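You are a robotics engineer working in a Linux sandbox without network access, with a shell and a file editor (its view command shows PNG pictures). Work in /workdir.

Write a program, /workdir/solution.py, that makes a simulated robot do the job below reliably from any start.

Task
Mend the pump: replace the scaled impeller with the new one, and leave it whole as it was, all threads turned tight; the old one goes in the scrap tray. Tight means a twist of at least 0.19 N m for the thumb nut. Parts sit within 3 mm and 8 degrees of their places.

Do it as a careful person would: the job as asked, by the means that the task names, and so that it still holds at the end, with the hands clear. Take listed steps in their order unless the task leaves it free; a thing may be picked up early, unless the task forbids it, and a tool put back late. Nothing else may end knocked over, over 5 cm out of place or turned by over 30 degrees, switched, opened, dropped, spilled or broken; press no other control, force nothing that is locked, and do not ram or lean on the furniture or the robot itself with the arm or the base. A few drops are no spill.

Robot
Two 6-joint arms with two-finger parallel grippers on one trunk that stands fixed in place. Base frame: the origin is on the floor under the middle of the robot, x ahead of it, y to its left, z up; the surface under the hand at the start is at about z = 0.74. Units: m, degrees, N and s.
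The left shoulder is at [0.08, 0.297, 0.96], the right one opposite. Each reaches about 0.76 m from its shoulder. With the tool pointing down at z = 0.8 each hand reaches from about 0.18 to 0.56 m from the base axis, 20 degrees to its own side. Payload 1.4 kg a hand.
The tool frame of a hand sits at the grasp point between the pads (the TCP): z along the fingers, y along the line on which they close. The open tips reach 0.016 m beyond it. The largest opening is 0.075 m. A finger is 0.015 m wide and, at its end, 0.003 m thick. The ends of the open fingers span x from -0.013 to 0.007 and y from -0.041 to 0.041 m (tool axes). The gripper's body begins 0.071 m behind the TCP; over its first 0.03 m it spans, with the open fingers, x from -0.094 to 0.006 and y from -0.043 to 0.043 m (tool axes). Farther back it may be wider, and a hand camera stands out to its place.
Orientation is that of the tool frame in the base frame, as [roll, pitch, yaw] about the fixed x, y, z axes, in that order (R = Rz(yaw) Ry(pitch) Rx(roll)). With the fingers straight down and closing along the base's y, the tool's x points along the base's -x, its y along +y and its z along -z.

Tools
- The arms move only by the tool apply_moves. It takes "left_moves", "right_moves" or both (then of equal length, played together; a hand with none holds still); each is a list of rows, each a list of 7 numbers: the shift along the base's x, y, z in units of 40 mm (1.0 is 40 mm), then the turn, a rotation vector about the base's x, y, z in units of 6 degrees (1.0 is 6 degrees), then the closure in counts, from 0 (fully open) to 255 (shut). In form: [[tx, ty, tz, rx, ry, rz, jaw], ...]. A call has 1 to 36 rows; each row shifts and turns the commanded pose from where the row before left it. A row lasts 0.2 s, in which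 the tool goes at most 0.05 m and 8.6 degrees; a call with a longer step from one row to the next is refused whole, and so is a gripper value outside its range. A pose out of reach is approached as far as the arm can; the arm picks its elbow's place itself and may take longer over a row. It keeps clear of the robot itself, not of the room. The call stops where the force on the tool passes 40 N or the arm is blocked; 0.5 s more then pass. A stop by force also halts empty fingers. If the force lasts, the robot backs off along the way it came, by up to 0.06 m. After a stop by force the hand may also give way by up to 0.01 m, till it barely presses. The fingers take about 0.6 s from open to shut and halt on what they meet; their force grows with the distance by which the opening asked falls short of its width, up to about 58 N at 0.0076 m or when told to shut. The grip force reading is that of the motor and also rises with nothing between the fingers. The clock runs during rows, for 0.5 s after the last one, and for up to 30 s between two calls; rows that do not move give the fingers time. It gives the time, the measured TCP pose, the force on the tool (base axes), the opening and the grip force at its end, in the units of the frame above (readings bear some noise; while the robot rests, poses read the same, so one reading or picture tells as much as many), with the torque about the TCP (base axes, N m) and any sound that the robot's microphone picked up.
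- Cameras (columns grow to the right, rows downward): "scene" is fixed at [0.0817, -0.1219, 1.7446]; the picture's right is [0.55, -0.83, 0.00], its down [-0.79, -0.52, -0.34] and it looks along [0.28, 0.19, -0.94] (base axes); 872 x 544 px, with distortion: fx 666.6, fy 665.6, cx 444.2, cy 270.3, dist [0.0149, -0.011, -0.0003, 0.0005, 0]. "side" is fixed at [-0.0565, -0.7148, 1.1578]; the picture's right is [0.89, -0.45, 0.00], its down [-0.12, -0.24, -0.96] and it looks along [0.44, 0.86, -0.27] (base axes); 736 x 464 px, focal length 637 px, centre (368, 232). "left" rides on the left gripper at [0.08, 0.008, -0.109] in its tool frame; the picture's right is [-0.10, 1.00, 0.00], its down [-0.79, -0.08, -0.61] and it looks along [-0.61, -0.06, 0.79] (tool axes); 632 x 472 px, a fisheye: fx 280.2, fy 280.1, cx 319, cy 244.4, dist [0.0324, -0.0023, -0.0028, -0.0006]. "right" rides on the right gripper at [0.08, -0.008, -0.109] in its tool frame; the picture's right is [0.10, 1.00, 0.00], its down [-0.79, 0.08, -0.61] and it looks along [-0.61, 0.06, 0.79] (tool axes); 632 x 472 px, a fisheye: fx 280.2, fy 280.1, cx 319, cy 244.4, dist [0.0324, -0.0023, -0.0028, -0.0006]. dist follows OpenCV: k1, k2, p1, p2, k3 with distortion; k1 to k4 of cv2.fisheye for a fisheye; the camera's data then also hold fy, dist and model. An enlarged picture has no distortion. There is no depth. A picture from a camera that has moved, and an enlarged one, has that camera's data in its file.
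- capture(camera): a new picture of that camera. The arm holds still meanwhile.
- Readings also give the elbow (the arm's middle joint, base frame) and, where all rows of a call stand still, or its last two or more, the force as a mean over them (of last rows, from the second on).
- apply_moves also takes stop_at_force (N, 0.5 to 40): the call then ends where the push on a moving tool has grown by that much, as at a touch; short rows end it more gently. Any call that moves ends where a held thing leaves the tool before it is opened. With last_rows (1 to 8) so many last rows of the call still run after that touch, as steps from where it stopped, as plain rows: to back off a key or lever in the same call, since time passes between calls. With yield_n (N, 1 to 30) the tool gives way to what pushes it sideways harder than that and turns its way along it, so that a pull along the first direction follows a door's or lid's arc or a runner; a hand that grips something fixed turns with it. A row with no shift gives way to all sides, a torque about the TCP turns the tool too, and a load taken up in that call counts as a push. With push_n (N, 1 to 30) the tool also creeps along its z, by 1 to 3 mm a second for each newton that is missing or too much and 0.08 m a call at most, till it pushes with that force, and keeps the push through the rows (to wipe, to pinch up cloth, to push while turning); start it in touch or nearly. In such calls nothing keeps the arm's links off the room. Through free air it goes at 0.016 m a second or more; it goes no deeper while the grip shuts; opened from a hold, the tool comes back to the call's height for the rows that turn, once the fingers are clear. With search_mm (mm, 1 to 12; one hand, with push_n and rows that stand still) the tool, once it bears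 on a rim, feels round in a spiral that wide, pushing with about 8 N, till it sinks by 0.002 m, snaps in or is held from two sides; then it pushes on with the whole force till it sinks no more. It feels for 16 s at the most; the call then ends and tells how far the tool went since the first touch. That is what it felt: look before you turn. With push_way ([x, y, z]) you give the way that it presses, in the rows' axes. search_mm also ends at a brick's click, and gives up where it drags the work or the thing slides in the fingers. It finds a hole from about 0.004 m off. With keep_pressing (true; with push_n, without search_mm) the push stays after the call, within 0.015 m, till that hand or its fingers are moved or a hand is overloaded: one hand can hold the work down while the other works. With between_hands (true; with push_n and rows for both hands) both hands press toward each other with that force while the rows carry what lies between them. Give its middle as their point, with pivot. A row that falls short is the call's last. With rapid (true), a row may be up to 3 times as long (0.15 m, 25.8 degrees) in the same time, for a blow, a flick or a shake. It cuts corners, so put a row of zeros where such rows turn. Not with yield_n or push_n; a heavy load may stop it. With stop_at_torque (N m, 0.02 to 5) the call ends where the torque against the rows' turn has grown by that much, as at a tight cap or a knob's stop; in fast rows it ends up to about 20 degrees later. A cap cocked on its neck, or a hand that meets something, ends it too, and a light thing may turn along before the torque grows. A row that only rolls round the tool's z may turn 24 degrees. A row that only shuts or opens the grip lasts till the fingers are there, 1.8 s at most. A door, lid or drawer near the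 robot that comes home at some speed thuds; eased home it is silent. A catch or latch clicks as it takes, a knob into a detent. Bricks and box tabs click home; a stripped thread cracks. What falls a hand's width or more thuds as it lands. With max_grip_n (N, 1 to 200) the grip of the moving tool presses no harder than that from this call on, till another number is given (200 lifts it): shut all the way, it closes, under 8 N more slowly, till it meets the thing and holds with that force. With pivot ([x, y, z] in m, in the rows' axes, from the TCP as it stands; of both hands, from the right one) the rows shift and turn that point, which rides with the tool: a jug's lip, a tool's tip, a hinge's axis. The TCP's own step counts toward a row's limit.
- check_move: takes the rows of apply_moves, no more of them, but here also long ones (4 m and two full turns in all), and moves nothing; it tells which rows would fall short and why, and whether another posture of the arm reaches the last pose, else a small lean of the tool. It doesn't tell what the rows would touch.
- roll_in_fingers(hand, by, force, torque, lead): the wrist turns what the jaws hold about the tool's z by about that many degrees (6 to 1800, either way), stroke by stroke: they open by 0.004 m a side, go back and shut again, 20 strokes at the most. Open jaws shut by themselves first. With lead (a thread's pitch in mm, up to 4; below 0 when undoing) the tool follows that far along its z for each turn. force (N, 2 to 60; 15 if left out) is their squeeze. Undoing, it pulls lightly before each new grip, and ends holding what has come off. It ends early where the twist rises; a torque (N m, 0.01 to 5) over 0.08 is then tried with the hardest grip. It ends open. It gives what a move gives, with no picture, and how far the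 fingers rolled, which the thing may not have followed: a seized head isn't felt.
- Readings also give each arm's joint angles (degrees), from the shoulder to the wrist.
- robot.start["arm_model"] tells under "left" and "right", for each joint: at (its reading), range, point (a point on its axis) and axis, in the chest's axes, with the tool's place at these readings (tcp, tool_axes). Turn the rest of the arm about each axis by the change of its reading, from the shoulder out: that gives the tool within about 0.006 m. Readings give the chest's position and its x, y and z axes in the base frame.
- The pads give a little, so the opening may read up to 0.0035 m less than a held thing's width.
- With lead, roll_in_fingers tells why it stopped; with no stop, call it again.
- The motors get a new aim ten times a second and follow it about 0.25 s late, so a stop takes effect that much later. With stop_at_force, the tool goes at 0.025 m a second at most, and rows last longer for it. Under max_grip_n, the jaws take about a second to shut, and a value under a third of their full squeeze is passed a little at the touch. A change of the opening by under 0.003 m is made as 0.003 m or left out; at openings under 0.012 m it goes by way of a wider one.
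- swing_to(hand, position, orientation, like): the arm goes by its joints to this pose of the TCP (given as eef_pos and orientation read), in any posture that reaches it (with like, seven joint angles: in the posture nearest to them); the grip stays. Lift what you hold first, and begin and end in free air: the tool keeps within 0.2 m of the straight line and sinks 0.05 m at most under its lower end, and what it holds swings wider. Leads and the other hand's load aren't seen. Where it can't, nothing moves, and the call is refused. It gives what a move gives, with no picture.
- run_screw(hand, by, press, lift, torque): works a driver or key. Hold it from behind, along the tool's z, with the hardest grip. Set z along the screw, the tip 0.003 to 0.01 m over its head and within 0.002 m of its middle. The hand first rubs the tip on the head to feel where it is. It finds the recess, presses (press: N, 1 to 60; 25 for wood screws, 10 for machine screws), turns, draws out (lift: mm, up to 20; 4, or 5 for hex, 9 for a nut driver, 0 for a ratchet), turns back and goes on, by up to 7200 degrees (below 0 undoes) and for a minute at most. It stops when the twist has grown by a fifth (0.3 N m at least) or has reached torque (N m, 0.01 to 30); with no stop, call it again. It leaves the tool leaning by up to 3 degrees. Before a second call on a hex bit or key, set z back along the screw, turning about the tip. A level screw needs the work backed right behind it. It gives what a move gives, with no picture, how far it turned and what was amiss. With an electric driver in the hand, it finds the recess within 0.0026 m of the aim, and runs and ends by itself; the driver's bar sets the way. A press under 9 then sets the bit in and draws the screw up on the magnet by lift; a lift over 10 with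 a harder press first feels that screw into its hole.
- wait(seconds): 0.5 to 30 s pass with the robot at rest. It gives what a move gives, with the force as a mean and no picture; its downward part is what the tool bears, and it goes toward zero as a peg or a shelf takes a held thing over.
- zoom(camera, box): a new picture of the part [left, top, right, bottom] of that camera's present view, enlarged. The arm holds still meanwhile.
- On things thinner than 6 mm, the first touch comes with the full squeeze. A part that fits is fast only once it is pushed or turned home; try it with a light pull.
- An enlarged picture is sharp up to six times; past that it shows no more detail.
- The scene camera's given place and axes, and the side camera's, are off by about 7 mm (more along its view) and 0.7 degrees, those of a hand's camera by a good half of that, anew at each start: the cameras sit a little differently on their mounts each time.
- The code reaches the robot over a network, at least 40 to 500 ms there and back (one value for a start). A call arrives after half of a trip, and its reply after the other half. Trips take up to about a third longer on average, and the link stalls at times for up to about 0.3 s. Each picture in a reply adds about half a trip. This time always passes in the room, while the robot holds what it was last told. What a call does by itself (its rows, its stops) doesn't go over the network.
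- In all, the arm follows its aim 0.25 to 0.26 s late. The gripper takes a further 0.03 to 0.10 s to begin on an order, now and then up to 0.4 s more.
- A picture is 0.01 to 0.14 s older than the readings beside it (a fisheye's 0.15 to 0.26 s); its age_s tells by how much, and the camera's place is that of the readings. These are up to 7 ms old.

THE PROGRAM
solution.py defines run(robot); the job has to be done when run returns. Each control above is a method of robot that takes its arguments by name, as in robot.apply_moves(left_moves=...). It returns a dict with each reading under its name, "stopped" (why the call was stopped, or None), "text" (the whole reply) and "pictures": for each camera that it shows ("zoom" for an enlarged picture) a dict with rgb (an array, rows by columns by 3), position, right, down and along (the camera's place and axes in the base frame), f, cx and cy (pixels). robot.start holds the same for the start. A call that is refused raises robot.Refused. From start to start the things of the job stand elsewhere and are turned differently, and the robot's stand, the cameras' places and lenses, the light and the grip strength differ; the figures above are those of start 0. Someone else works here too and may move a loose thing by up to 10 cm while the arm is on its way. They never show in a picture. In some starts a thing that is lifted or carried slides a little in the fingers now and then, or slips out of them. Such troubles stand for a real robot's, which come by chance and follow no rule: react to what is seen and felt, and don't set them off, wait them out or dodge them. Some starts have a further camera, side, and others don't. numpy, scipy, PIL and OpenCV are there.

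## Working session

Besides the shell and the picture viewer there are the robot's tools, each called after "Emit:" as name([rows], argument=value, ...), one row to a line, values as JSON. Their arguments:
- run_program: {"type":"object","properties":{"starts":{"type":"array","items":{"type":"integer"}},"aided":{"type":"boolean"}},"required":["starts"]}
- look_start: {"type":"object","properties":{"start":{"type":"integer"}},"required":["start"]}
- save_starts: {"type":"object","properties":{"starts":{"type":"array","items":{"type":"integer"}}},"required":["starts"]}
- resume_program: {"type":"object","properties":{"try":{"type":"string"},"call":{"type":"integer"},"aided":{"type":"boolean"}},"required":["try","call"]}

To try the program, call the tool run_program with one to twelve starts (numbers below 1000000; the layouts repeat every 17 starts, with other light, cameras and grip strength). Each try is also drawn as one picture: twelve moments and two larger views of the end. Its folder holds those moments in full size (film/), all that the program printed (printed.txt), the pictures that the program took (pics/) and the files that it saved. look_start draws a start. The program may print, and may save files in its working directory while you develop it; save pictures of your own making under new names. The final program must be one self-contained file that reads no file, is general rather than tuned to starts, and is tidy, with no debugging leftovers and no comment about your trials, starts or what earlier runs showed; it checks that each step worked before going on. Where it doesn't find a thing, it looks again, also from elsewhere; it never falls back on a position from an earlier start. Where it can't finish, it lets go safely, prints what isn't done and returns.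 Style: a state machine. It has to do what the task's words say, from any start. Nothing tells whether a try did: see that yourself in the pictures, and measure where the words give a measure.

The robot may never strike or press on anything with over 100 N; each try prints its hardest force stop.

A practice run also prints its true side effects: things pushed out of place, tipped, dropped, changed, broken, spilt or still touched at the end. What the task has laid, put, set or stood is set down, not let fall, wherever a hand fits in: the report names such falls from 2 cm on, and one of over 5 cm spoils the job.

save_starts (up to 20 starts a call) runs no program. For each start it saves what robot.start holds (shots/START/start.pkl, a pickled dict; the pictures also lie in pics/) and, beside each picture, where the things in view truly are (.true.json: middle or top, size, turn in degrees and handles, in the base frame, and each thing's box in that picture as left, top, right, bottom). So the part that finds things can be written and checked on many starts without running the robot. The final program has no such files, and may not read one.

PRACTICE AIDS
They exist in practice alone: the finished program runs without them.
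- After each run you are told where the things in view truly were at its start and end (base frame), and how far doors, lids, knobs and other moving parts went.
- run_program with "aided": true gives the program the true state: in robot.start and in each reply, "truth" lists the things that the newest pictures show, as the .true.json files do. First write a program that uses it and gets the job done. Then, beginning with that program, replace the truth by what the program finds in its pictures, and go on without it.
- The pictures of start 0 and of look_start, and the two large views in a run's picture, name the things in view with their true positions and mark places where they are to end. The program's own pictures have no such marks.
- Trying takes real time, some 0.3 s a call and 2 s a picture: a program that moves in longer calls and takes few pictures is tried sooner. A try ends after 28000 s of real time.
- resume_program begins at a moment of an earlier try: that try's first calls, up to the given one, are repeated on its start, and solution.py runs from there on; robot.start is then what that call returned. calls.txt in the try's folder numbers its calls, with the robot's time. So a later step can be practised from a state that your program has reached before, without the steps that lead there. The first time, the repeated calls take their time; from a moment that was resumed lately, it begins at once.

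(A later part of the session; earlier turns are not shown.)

View /workdir/pics/sheet0.png

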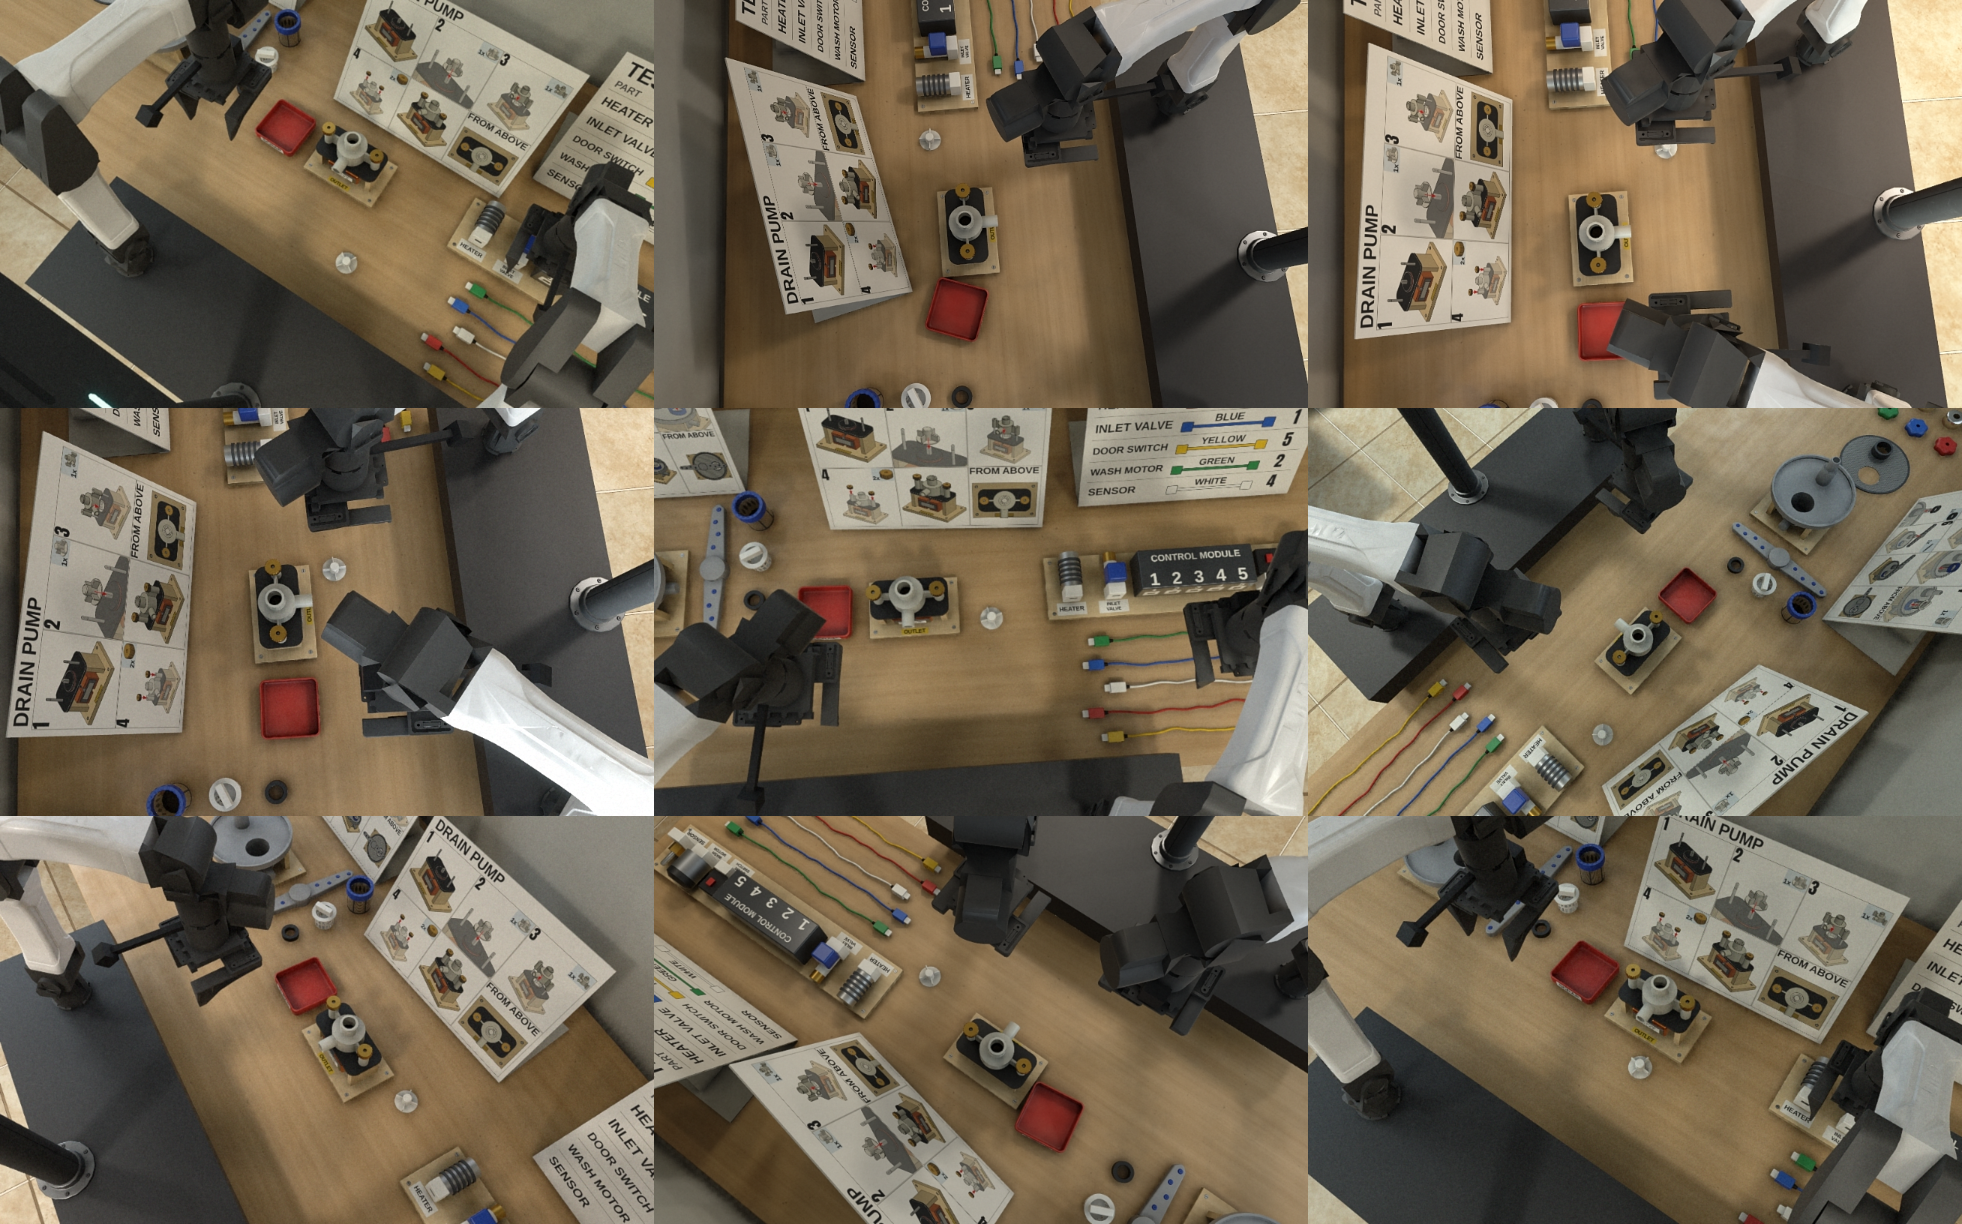

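View /workdir/pics/sheet1.png

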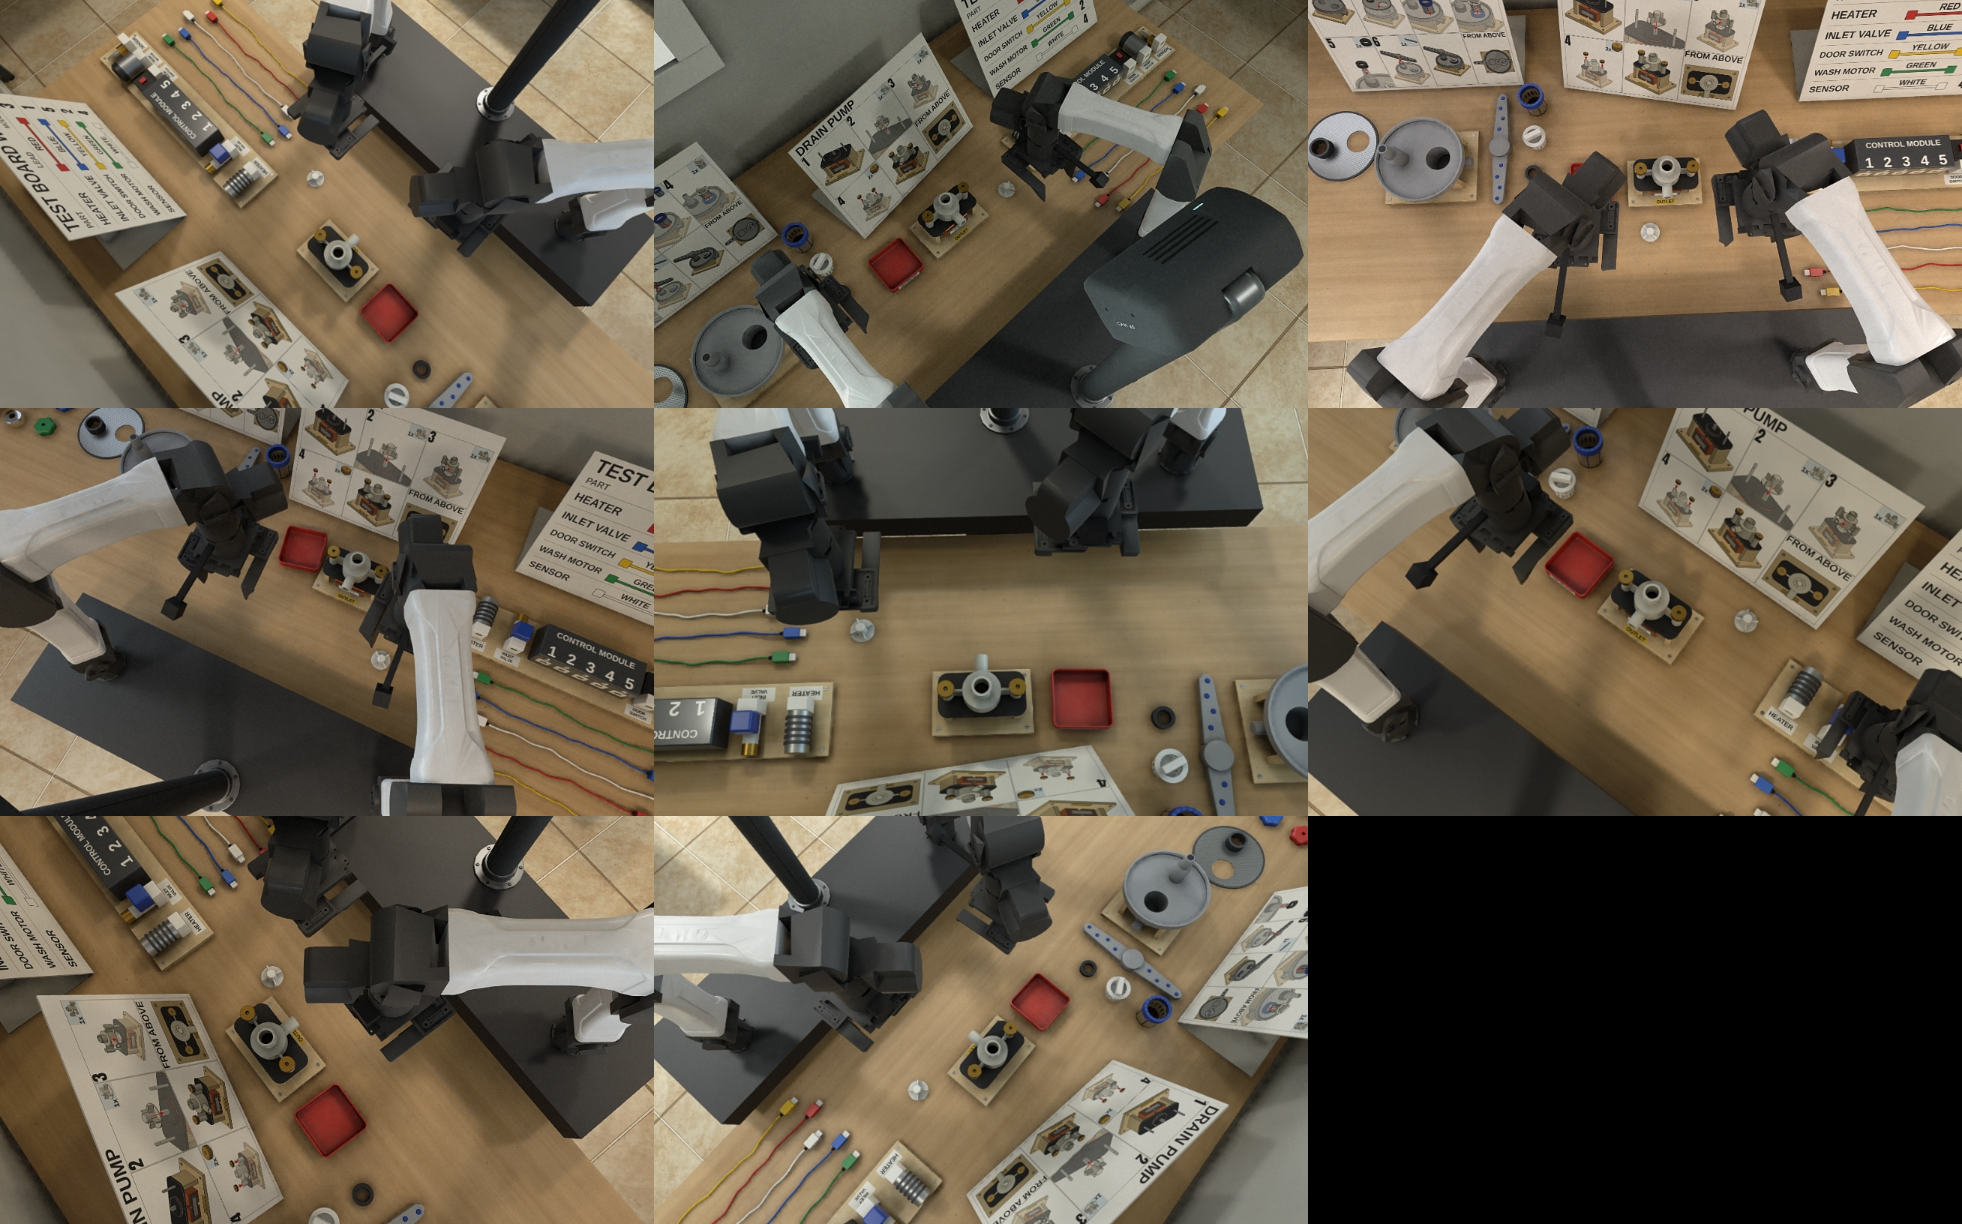

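```bash
cd /workdir; cat > solution.py <<'EOF'
import numpy as np, json
def run(robot):
    print(robot.start.keys())
    print(json.dumps(robot.start.get('truth'))[:3000])
    for box in ([445,0,790,265],[455,0,610,100],[550,20,705,130],[640,60,795,170],[445,75,600,175],[520,120,675,220],[590,160,745,265],[400,150,545,280],[430,320,495,380]):
        r=robot.zoom(camera='scene',box=box)
        print(r['text'][-400:], {k:v for k,v in r['pictures']['zoom'].items() if k!='rgb'}, r['pictures']['zoom']['rgb'].shape)
    for box in ([370,210,500,350],[325,335,385,385],[460,130,620,330]):
        r=robot.zoom(camera='side',box=box)
EOF
```

```text
(no output)
```

Emit:
run_program(starts=[0], aided=true)

```text
start 0: the program ran to its end; ended at 4 s after 12 calls; force stops 0; side effects: none; picture: runs/002_start0/film.png
truly, at the start (base frame, m): new impeller middle [0.281, -0.008, 0.752], turned 148.0 degrees; pump housing middle [0.446, 0.095, 0.851], turned -90.0 degrees; thumb nut middle [0.46, 0.149, 0.864], turned -90.0 degrees; thumb nut middle [0.46, 0.041, 0.864], turned -90.0 degrees; scaled impeller middle [0.46, 0.095, 0.839], turned -90.0 degrees; pump scrap top [0.46, 0.263, 0.744], turned -92.0 degrees; green plug middle [0.371, -0.249, 0.748], turned 0.0 degrees; blue plug middle [0.327, -0.234, 0.748], turned 0.0 degrees; white plug middle [0.283, -0.269, 0.748], turned 0.0 degrees; red plug middle [0.239, -0.224, 0.748], turned 0.0 degrees; yellow plug middle [0.195, -0.254, 0.748], turned 0.0 degrees; scrap tray middle [0.46, 0.263, 0.752], turned -92.0 degrees; bearing ring middle [0.495, 0.4, 0.746], turned 90.0 degrees; wiring chart middle [0.744, -0.45, 0.873], turned -90.0 degrees; strainer basket middle [0.575, 0.392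, 0.767], turned -65.0 degrees; leaflet middle [0.672, 0.006, 0.873], turned -92.0 degrees
truly, at the end (base frame, m): new impeller middle [0.281, -0.008, 0.752], turned 148.0 degrees; pump housing middle [0.446, 0.095, 0.851], turned -90.0 degrees; thumb nut middle [0.46, 0.149, 0.864], turned -90.0 degrees; thumb nut middle [0.46, 0.041, 0.864], turned -90.0 degrees; scaled impeller middle [0.46, 0.095, 0.839], turned -90.0 degrees; pump scrap top [0.46, 0.263, 0.744], turned -92.0 degrees; green plug middle [0.371, -0.249, 0.748], turned 0.0 degrees; blue plug middle [0.327, -0.234, 0.748], turned 0.0 degrees; white plug middle [0.283, -0.269, 0.748], turned 0.0 degrees; red plug middle [0.239, -0.224, 0.748], turned 0.0 degrees; yellow plug middle [0.195, -0.254, 0.748], turned 0.0 degrees; scrap tray middle [0.46, 0.263, 0.752], turned -92.0 degrees; bearing ring middle [0.495, 0.4, 0.746], turned 90.0 degrees; wiring chart middle [0.744, -0.45, 0.873], turned -90.0 degrees; strainer basket middle [0.575, 0.392, 0.767], turned -65.0 degrees; leaflet middle [0.672, 0.006, 0.873], turned -92.0 degrees
ng': array([ 0.2807,  0.1852, -0.9418]), 'f': 1371.9, 'cx': 80.8, 'cy': 555.7, 'age_s': 0.047} (545, 872, 3)
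5.46 times; it has an f, cx and cy of its own {'position': array([ 0.0817, -0.1219,  1.7446]), 'right': array([ 0.5508, -0.8347,  0.    ]), 'down': array([-0.7861, -0.5187, -0.3363]), 'along': array([ 0.2807,  0.1852, -0.9418]), 'f': 3636.6, 'cx': -44.6, 'cy': 1473.2, 'age_s': 0.037} (545, 872, 3)
4.96 times; it has an f, cx and cy of its own {'position': array([ 0.0817, -0.1219,  1.7446]), 'right': array([ 0.5508, -0.8347,  0.    ]), 'down': array([-0.7861, -0.5187, -0.3363]), 'along': array([ 0.2807,  0.1852, -0.9418]), 'f': 3303.6, 'cx': -469.7, 'cy': 1238.8, 'age_s': 0.027} (545, 872, 3)
4.96 times; it has an f, cx and cy of its own {'position': array([ 0.0817, -0.1219,  1.7446]), 'right': array([ 0.5508, -0.8347,  0.    ]), 'down': array([-0.7861, -0.5187, -0.3363]), 'along': array([ 0.2807,  0.1852, -0.9418]), 'f': 3303.6, 'cx': -913.4, 'cy': 1040.4, 'age_s': 0.028} (545, 872, 3)
5.45 times; it has an f, cx and cy of its own {'position': array([ 0.0817, -0.1219,  1.7446]), 'right': array([ 0.5508, -0.8347,  0.    ]), 'down': array([-0.7861, -0.5187, -0.3363]), 'along': array([ 0.2807,  0.1852, -0.9418]), 'f': 3633.6, 'cx': 9.8, 'cy': 1064.5, 'age_s': 0.018} (545, 872, 3)
5.45 times; it has an f, cx and cy of its own {'position': array([ 0.0817, -0.1219,  1.7446]), 'right': array([ 0.5508, -0.8347,  0.    ]), 'down': array([-0.7861, -0.5187, -0.3363]), 'along': array([ 0.2807,  0.1852, -0.9418]), 'f': 3630.7, 'cx': -397.2, 'cy': 818.8, 'age_s': 0.041} (545, 872, 3)
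5.19 times; it has an f, cx and cy of its own {'position': array([ 0.0817, -0.1219,  1.7446]), 'right': array([ 0.5508, -0.8347,  0.    ]), 'down': array([-0.7861, -0.5187, -0.3363]), 'along': array([ 0.2807,  0.1852, -0.9418]), 'f': 3458.0, 'cx': -719.5, 'cy': 572.1, 'age_s': 0.032} (545, 872, 3)
4.19 times; it has an f, cx and cy of its own {'position': array([ 0.0817, -0.1219,  1.7446]), 'right': array([ 0.5508, -0.8347,  0.    ]), 'down': array([-0.7861, -0.5187, -0.3363]), 'along': array([ 0.2807,  0.1852, -0.9418]), 'f': 2792.2, 'cx': 317.6, 'cy': 504.1, 'age_s': 0.022} (545, 872, 3)
9.08 times; it has an f, cx and cy of its own {'position': array([ 0.0817, -0.1219,  1.7446]), 'right': array([ 0.5508, -0.8347,  0.    ]), 'down': array([-0.7861, -0.5187, -0.3363]), 'along': array([ 0.2807,  0.1852, -0.9418]), 'f': 6052.8, 'cx': 269.8, 'cy': -452.1, 'age_s': 0.046} (545, 872, 3)
```

```bash
cd /workdir; ls runs/002_start0 runs/002_start0/pics; cat runs/002_start0/calls.txt; head -c 1500 runs/002_start0/printed.txt; python3 -c "
import cv2,numpy as np,glob
fs=sorted(glob.glob('runs/002_start0/pics/*zoom*.png'))
ims=[cv2.imread(f) for f in fs]
print([i.shape for i in ims])
ims=[cv2.resize(i,(872,545)) for i in ims]
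cv2.imwrite('pics/a.png',np.vstack([np.hstack(ims[1:3]),np.hstack(ims[3:5]),np.hstack(ims[5:7])]))
cv2.imwrite('pics/b.png',np.vstack([np.hstack(ims[7:9]),np.hstack(ims[9:11])]))
"
```

```text
runs/002_start0:
calls.txt
film
film.png
pics
printed.txt
solution.py

runs/002_start0/pics:
000_left.json
000_left.png
000_right.json
000_right.png
000_scene.json
000_scene.png
000_side.json
000_side.png
001_zoom.json
001_zoom.png
002_zoom.json
002_zoom.png
003_zoom.json
003_zoom.png
004_zoom.json
004_zoom.png
005_zoom.json
005_zoom.png
006_zoom.json
006_zoom.png
007_zoom.json
007_zoom.png
008_zoom.json
008_zoom.png
009_zoom.json
009_zoom.png
010_zoom.json
010_zoom.png
011_zoom.json
011_zoom.png
012_zoom.json
012_zoom.png
1 0.1 s zoom
2 0.4 s zoom
3 0.7 s zoom
4 1.0 s zoom
5 1.3 s zoom
6 1.6 s zoom
7 1.9 s zoom
8 2.2 s zoom
9 2.5 s zoom
10 3.0 s zoom
11 3.2 s zoom
12 3.5 s zoom
dict_keys(['stopped', 'text', 't', 'left_eef_pos', 'left_orientation', 'left_force', 'left_wrist_torque', 'left_width', 'left_grasp_force', 'left_joint angles', 'left_elbow', 'right_eef_pos', 'right_orientation', 'right_force', 'right_wrist_torque', 'right_width', 'right_grasp_force', 'right_joint angles', 'right_elbow', 'chest position', 'chest axes', 'truth', 'pictures', 'arm_model'])
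[{"name": "new impeller", "centre": [0.281, -0.008, 0.752], "size": [0.043, 0.043, 0.024], "yaw": 148.0, "tilt": 0, "foot_top_z": [0.74, 0.764]}, {"name": "pump housing", "centre": [0.446, 0.095, 0.851], "size": [0.126, 0.086, 0.062], "yaw": -90.0, "tilt": 0, "foot_top_z": [0.82, 0.882]}, {"name": "thumb nut", "centre": [0.46, 0.149, 0.864], "size": [0.026, 0.026, 0.016], "yaw": -90.0, "tilt": 0, "foot_top_z": [0.856, 0.871]}, {"name": "thumb nut", "centre": [0.46, 0.041, 0.864], "size": [0.026, 0.026, 0.016], "yaw": -90.0, "tilt": 0, "foot_top_z": [0.856, 0.871]}, {"name": "scaled impeller", "centre": [0.46, 0.095, 0.839], "size": [0.043, 0.043, 0.024], "yaw": -90.0, "tilt": 0, "foot_top_z": [0.827, 0.851]}, {"name": "pump scrap", "top": [0.46, 0.263, 0.744], "size": [0.094, 0.094], "yaw": -92.0}, {"name": "green plug", "centre": [0.371, -0.249, 0.748], "size": [0.018, 0.016, 0.038], "yaw": 0.0, "tilt": 90, "foot_top_z": [0.74, 0.756]}, {"name": "blue plug", "centre": [0.327, -0.234, 0.748], "size": [0.018, 0.016, 0.038], "yaw": 0.0, "tilt": 90, "foot_top_z": [0.74, 0.756]}, {"name": "white p[(545, 872, 3), (545, 872, 3), (545, 872, 3), (545, 872, 3), (545, 872, 3), (545, 872, 3), (545, 872, 3), (545, 872, 3), (545, 872, 3), (464, 736, 3), (464, 736, 3), (464, 736, 3)]
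```

View /workdir/pics/a.png

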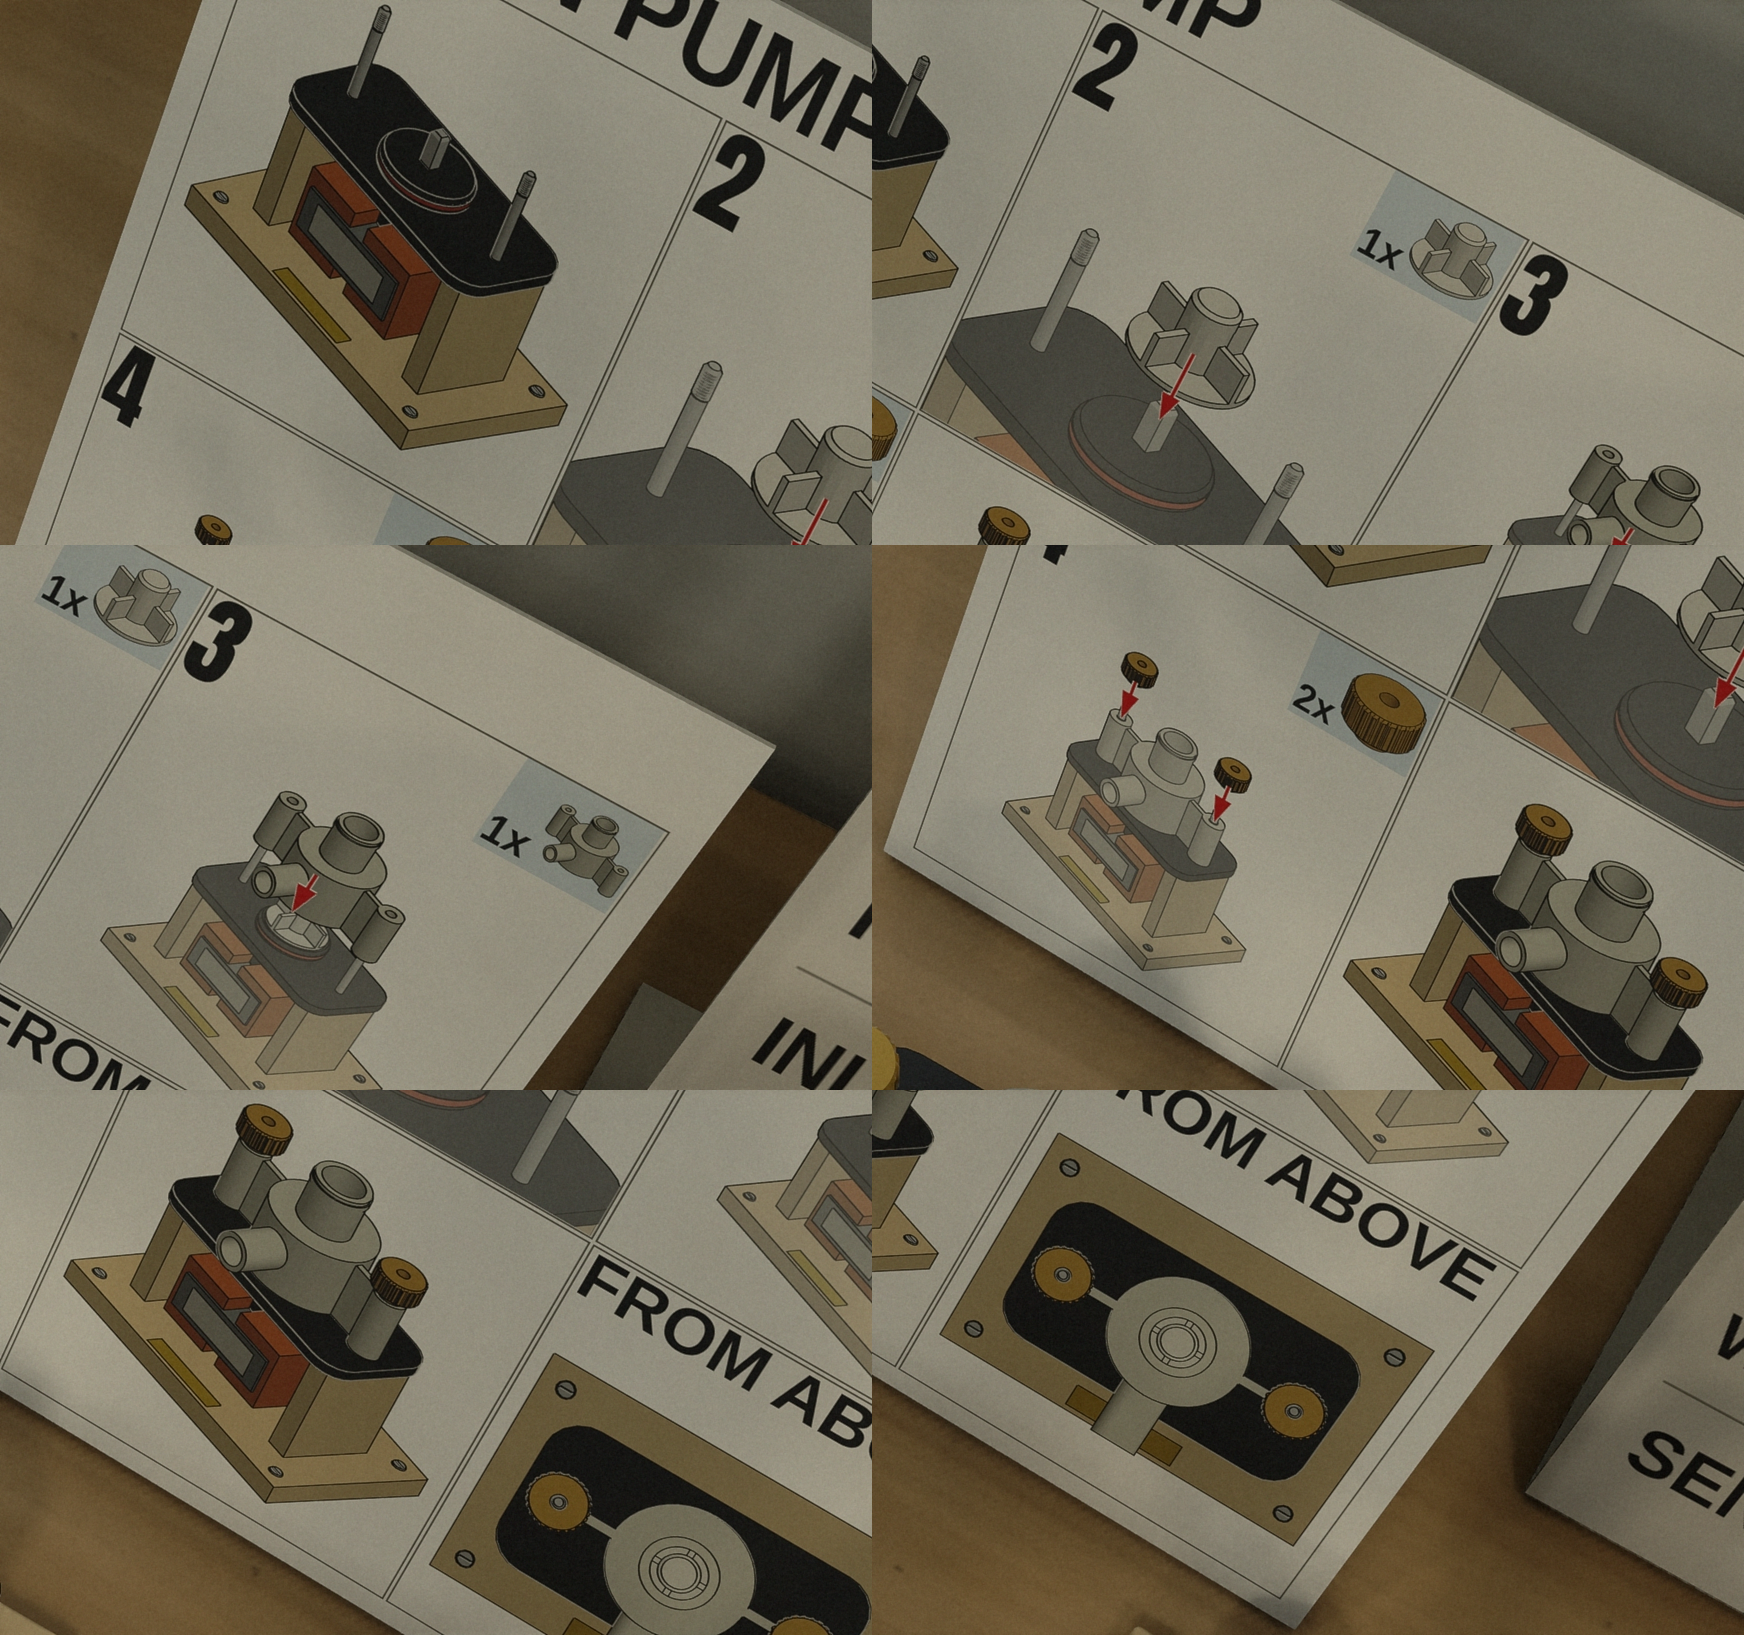

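View /workdir/pics/b.png

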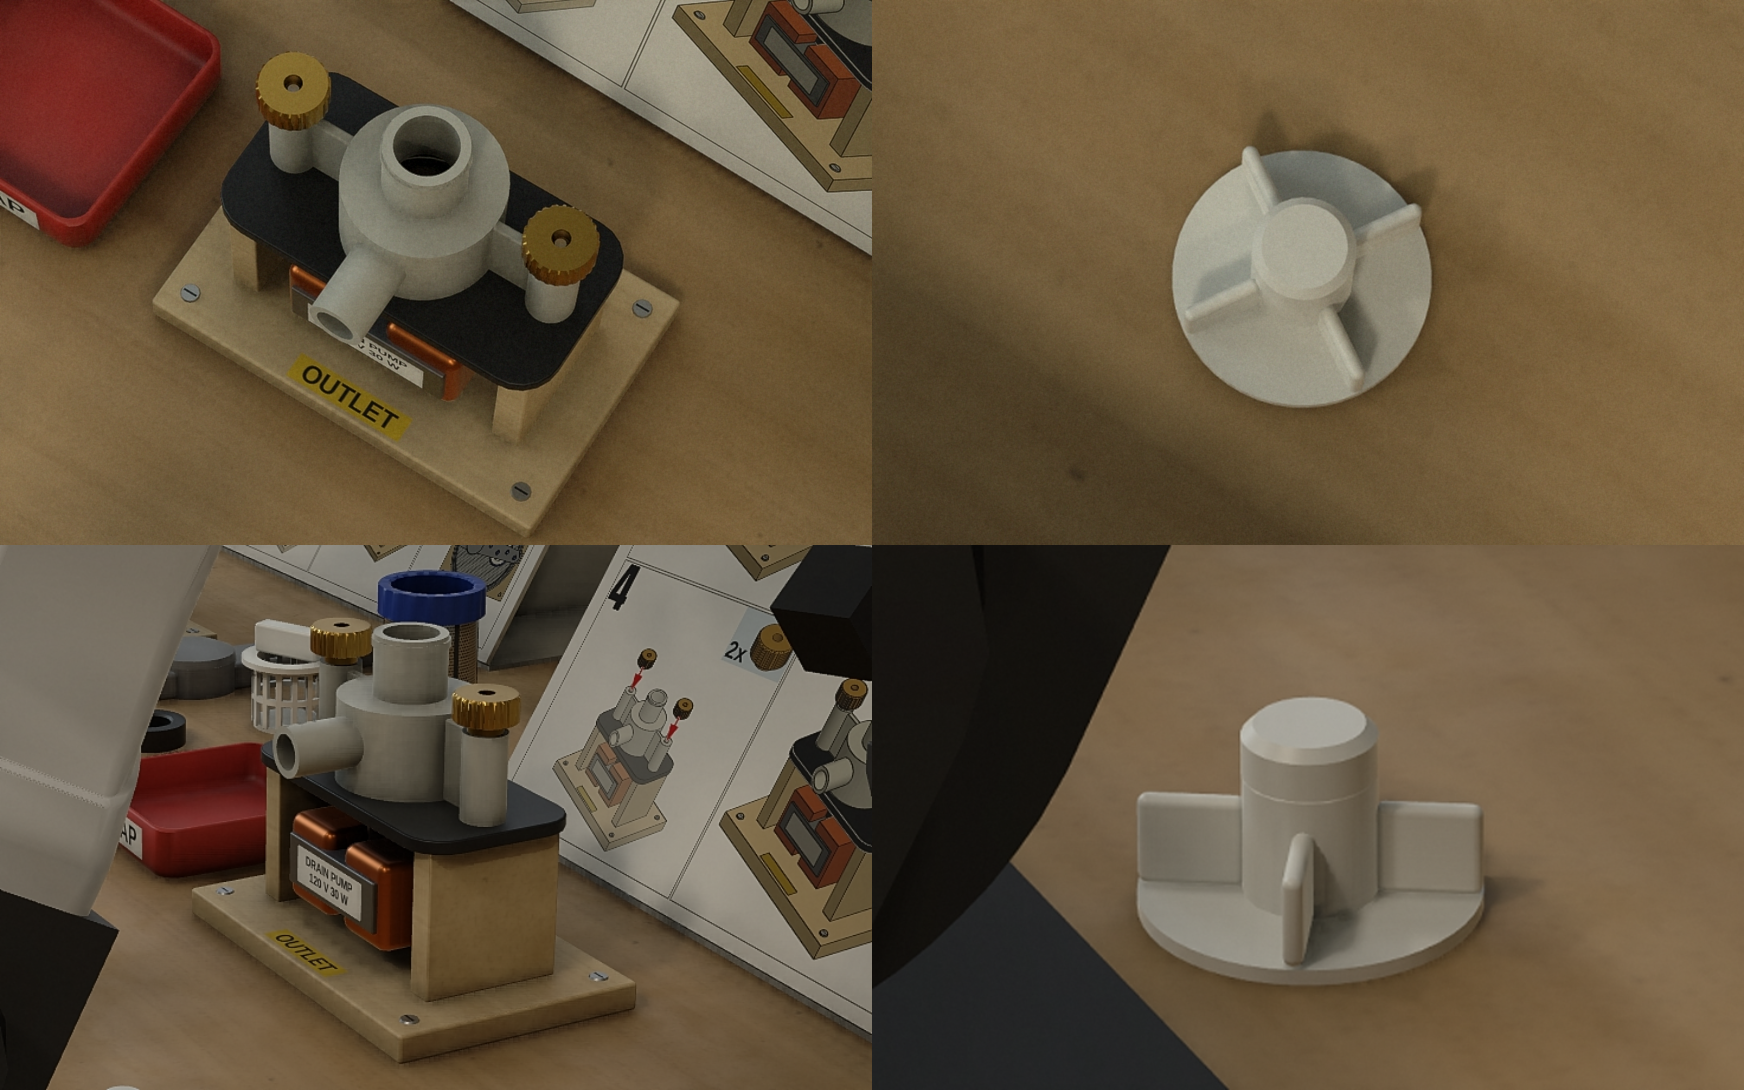

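```bash
cd /workdir; cat > solution.py <<'EOF'
import numpy as np, json, os, time, sys
from scipy.spatial.transform import Rotation as Rot
def show(r,h='left'):
    print(r['t'],r[h+'_eef_pos'],r[h+'_orientation'],'F',r[h+'_force'],'T',r[h+'_wrist_torque'],r[h+'_width'],r[h+'_grasp_force'],r[h+'_joint angles'],r['stopped'],list(r['pictures']))
def run(robot):
    print(os.getcwd(), [a for a in dir(robot) if not a.startswith('_')])
    show(robot.start)
    t=time.time()
    r=robot.apply_moves(left_moves=[[0,0,0,0,0,0,0]]); print(time.time()-t); print(r['text']); show(r)
    for i in range(3):
        r=robot.apply_moves(left_moves=[[0,0,0,0,0,0,0]]); show(r)
    r=robot.apply_moves(left_moves=[[0.5,-0.5,-0.4,0,0,0,0]]*5); print(r['text']); show(r)
    for i in range(3):
        r=robot.apply_moves(left_moves=[[0,0,0,0,0,0,0]]); show(r)
    print('small steps x')
    for i in range(8):
        r=robot.apply_moves(left_moves=[[0.025,0,0,0,0,0,0]]); show(r)
    for i in range(8):
        r=robot.apply_moves(left_moves=[[-0.025,0,0,0,0,0,0]]); show(r)
    print('small steps y')
    for i in range(8):
        r=robot.apply_moves(left_moves=[[0,0.025,0,0,0,0,0]]); show(r)
    for i in range(8):
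        r=robot.apply_moves(left_moves=[[0,-0.025,0,0,0,0,0]]); show(r)
    print('small steps z')
    for i in range(8):
        r=robot.apply_moves(left_moves=[[0,0,0.025,0,0,0,0]]); show(r)
    for i in range(8):
        r=robot.apply_moves(left_moves=[[0,0,-0.025,0,0,0,0]]); show(r)
    r=robot.check_move(left_moves=[[3,-3,0,0,0,0,0]]); print(r)
    r=robot.check_move(left_moves=[[1,-1,0,0,0,0,0]]); print(r)
    t=time.time()
    r=robot.capture(camera='left'); print(time.time()-t, r['text'], r.keys())
    r=robot.zoom(camera='left',box=[200,150,440,330]); print(r['text'],{k:v for k,v in r['pictures']['zoom'].items() if k!='rgb'})
    r=robot.zoom(camera='left',box=[400,250,520,340]); print(r['text'],{k:v for k,v in r['pictures']['zoom'].items() if k!='rgb'})
    r=robot.apply_moves(left_moves=[[0,0,0,0,0,0,255]]); show(r)
    r=robot.capture(camera='left')
    r=robot.zoom(camera='left',box=[260,180,380,270]); print(r['text'],{k:v for k,v in r['pictures']['zoom'].items() if k!='rgb'})
    r=robot.wait(seconds=1); print(r['text'])
EOF
```

```text
(no output)
```

Emit:
run_program(starts=[0])

```text
start 0: the program ran to its end; ended at 56 s after 65 calls; force stops 0; side effects: none; picture: runs/003_start0/film.png
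truly, at the start (base frame, m): new impeller middle [0.281, -0.008, 0.752], turned 148.0 degrees; pump housing middle [0.446, 0.095, 0.851], turned -90.0 degrees; thumb nut middle [0.46, 0.149, 0.864], turned -90.0 degrees; thumb nut middle [0.46, 0.041, 0.864], turned -90.0 degrees; scaled impeller middle [0.46, 0.095, 0.839], turned -90.0 degrees; pump scrap top [0.46, 0.263, 0.744], turned -92.0 degrees; green plug middle [0.371, -0.249, 0.748], turned 0.0 degrees; blue plug middle [0.327, -0.234, 0.748], turned 0.0 degrees; white plug middle [0.283, -0.269, 0.748], turned 0.0 degrees; red plug middle [0.239, -0.224, 0.748], turned 0.0 degrees; yellow plug middle [0.195, -0.254, 0.748], turned 0.0 degrees; scrap tray middle [0.46, 0.263, 0.752], turned -92.0 degrees; bearing ring middle [0.495, 0.4, 0.746], turned 90.0 degrees; wiring chart middle [0.744, -0.45, 0.873], turned -90.0 degrees; strainer basket middle [0.575, 0.392, 0.767], turned -65.0 degrees; leaflet middle [0.672, 0.006, 0.873], turned -92.0 degrees
truly, at the end (base frame, m): new impeller middle [0.281, -0.008, 0.752], turned 148.0 degrees; pump housing middle [0.446, 0.095, 0.851], turned -90.0 degrees; thumb nut middle [0.46, 0.149, 0.864], turned -90.0 degrees; thumb nut middle [0.46, 0.041, 0.864], turned -90.0 degrees; scaled impeller middle [0.46, 0.095, 0.839], turned -90.0 degrees; pump scrap top [0.46, 0.263, 0.744], turned -92.0 degrees; green plug middle [0.371, -0.249, 0.748], turned 0.0 degrees; blue plug middle [0.327, -0.234, 0.748], turned 0.0 degrees; white plug middle [0.283, -0.269, 0.748], turned 0.0 degrees; red plug middle [0.239, -0.224, 0.748], turned 0.0 degrees; scrap tray middle [0.46, 0.263, 0.752], turned -92.0 degrees; yellow plug middle [0.195, -0.254, 0.748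], turned 0.0 degrees; bearing ring middle [0.495, 0.4, 0.746], turned 90.0 degrees; leaflet middle [0.672, 0.006, 0.873], turned -92.0 degrees; strainer basket middle [0.575, 0.392, 0.767], turned -65.0 degrees; wiring chart middle [0.744, -0.45, 0.873], turned -90.0 degrees
 0.0, 73.4, 75.6, 89.2, 19.7] None []
{'stopped': None, 'text': 'left hand would fall short: row 1 (row 1: joint 4 at its end (1 is at the shoulder); short by 0.103 m and 0.0 degrees; no clear posture reaches the last pose from here; it does with the tool turned by [0.0, -30.0, 0.0] degrees about the base axes)', 'left hand would fall short': 'row 1 (row 1: joint 4 at its end (1 is at the shoulder); short by 0.103 m and 0.0 degrees; no clear posture reaches the last pose from here; it does with the tool turned by [0.0, -30.0, 0.0] degrees about the base axes)', 'pictures': {}}
{'stopped': None, 'text': 'every row is in reach', 'every row is in reach': '', 'pictures': {}}
1.2090201377868652 taken dict_keys(['stopped', 'text', 'taken', 'pictures'])
2.39 times; it has an f, cx and cy of its own {'position': array([0.3196, 0.1692, 1.0538]), 'right': array([ 0.1007,  0.9948, -0.0145]), 'down': array([ 0.7871, -0.0707,  0.6128]), 'along': array([ 0.6085, -0.0732, -0.7901]), 'f': 670.6, 'cx': 312.8, 'cy': 328.2, 'age_s': 0.24}
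3.78 times; it has an f, cx and cy of its own {'position': array([0.3196, 0.1692, 1.0538]), 'right': array([ 0.1007,  0.9948, -0.0145]), 'down': array([ 0.7871, -0.0708,  0.6128]), 'along': array([ 0.6085, -0.0732, -0.7901]), 'f': 1057.9, 'cx': -313.8, 'cy': 79.9, 'age_s': 0.23}
53.8 [0.4, 0.1593, 0.9441] [-179.2, 0.1, 179.8] F [3.8, -1.4, 0.9] T [0.0, 0.01, 0.0] 0.0 40.5 [19.9, 30.8, 0.0, 73.5, 75.3, 89.3, 19.7] None []
5.11 times; it has an f, cx and cy of its own {'position': array([0.3198, 0.1686, 1.0531]), 'right': array([ 0.1019,  0.9947, -0.0146]), 'down': array([ 0.7847, -0.0713,  0.6157]), 'along': array([ 0.6114, -0.0742, -0.7878]), 'f': 1431.4, 'cx': 310.7, 'cy': 419.0, 'age_s': 0.212}
t: 56.1
left_eef_pos: [0.3999, 0.1593, 0.9441]
left_orientation: [-179.2, 0.1, 179.8]
left_force: [4.7, -0.7, 1.4]
left_mean force: [4.27, -1.19, 1.52]
left_wrist_torque: [-0.04, 0.04, 0.0]
left_width: 0.0
left_grasp_force: 39.9
left_joint angles: [19.9, 30.8, 0.0, 73.5, 75.3, 89.3, 19.7]
left_elbow: [0.2059, 0.2468, 1.1871]
right_eef_pos: [0.3982, -0.3011, 0.8844]
right_orientation: [179.5, 0.4, -179.9]
right_force: [-0.8, -0.8, 0.1]
right_mean force: [0.03, 0.16, 0.02]
right_wrist_torque: [0.03, 0.01, -0.04]
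right_width: 0.0749
right_grasp_force: 0.0
right_joint angles: [-0.4, 26.7, 0.0, 93.4, 59.5, 89.5, -0.4]
right_elbow: [0.1991, -0.3009, 1.196]
chest position: [-0.0, -0.0, 0.96]
chest axes: [[1.0, 0.0, 0.0], [0.0, 1.0, 0.0], [0.0, 0.0, 1.0]]
```

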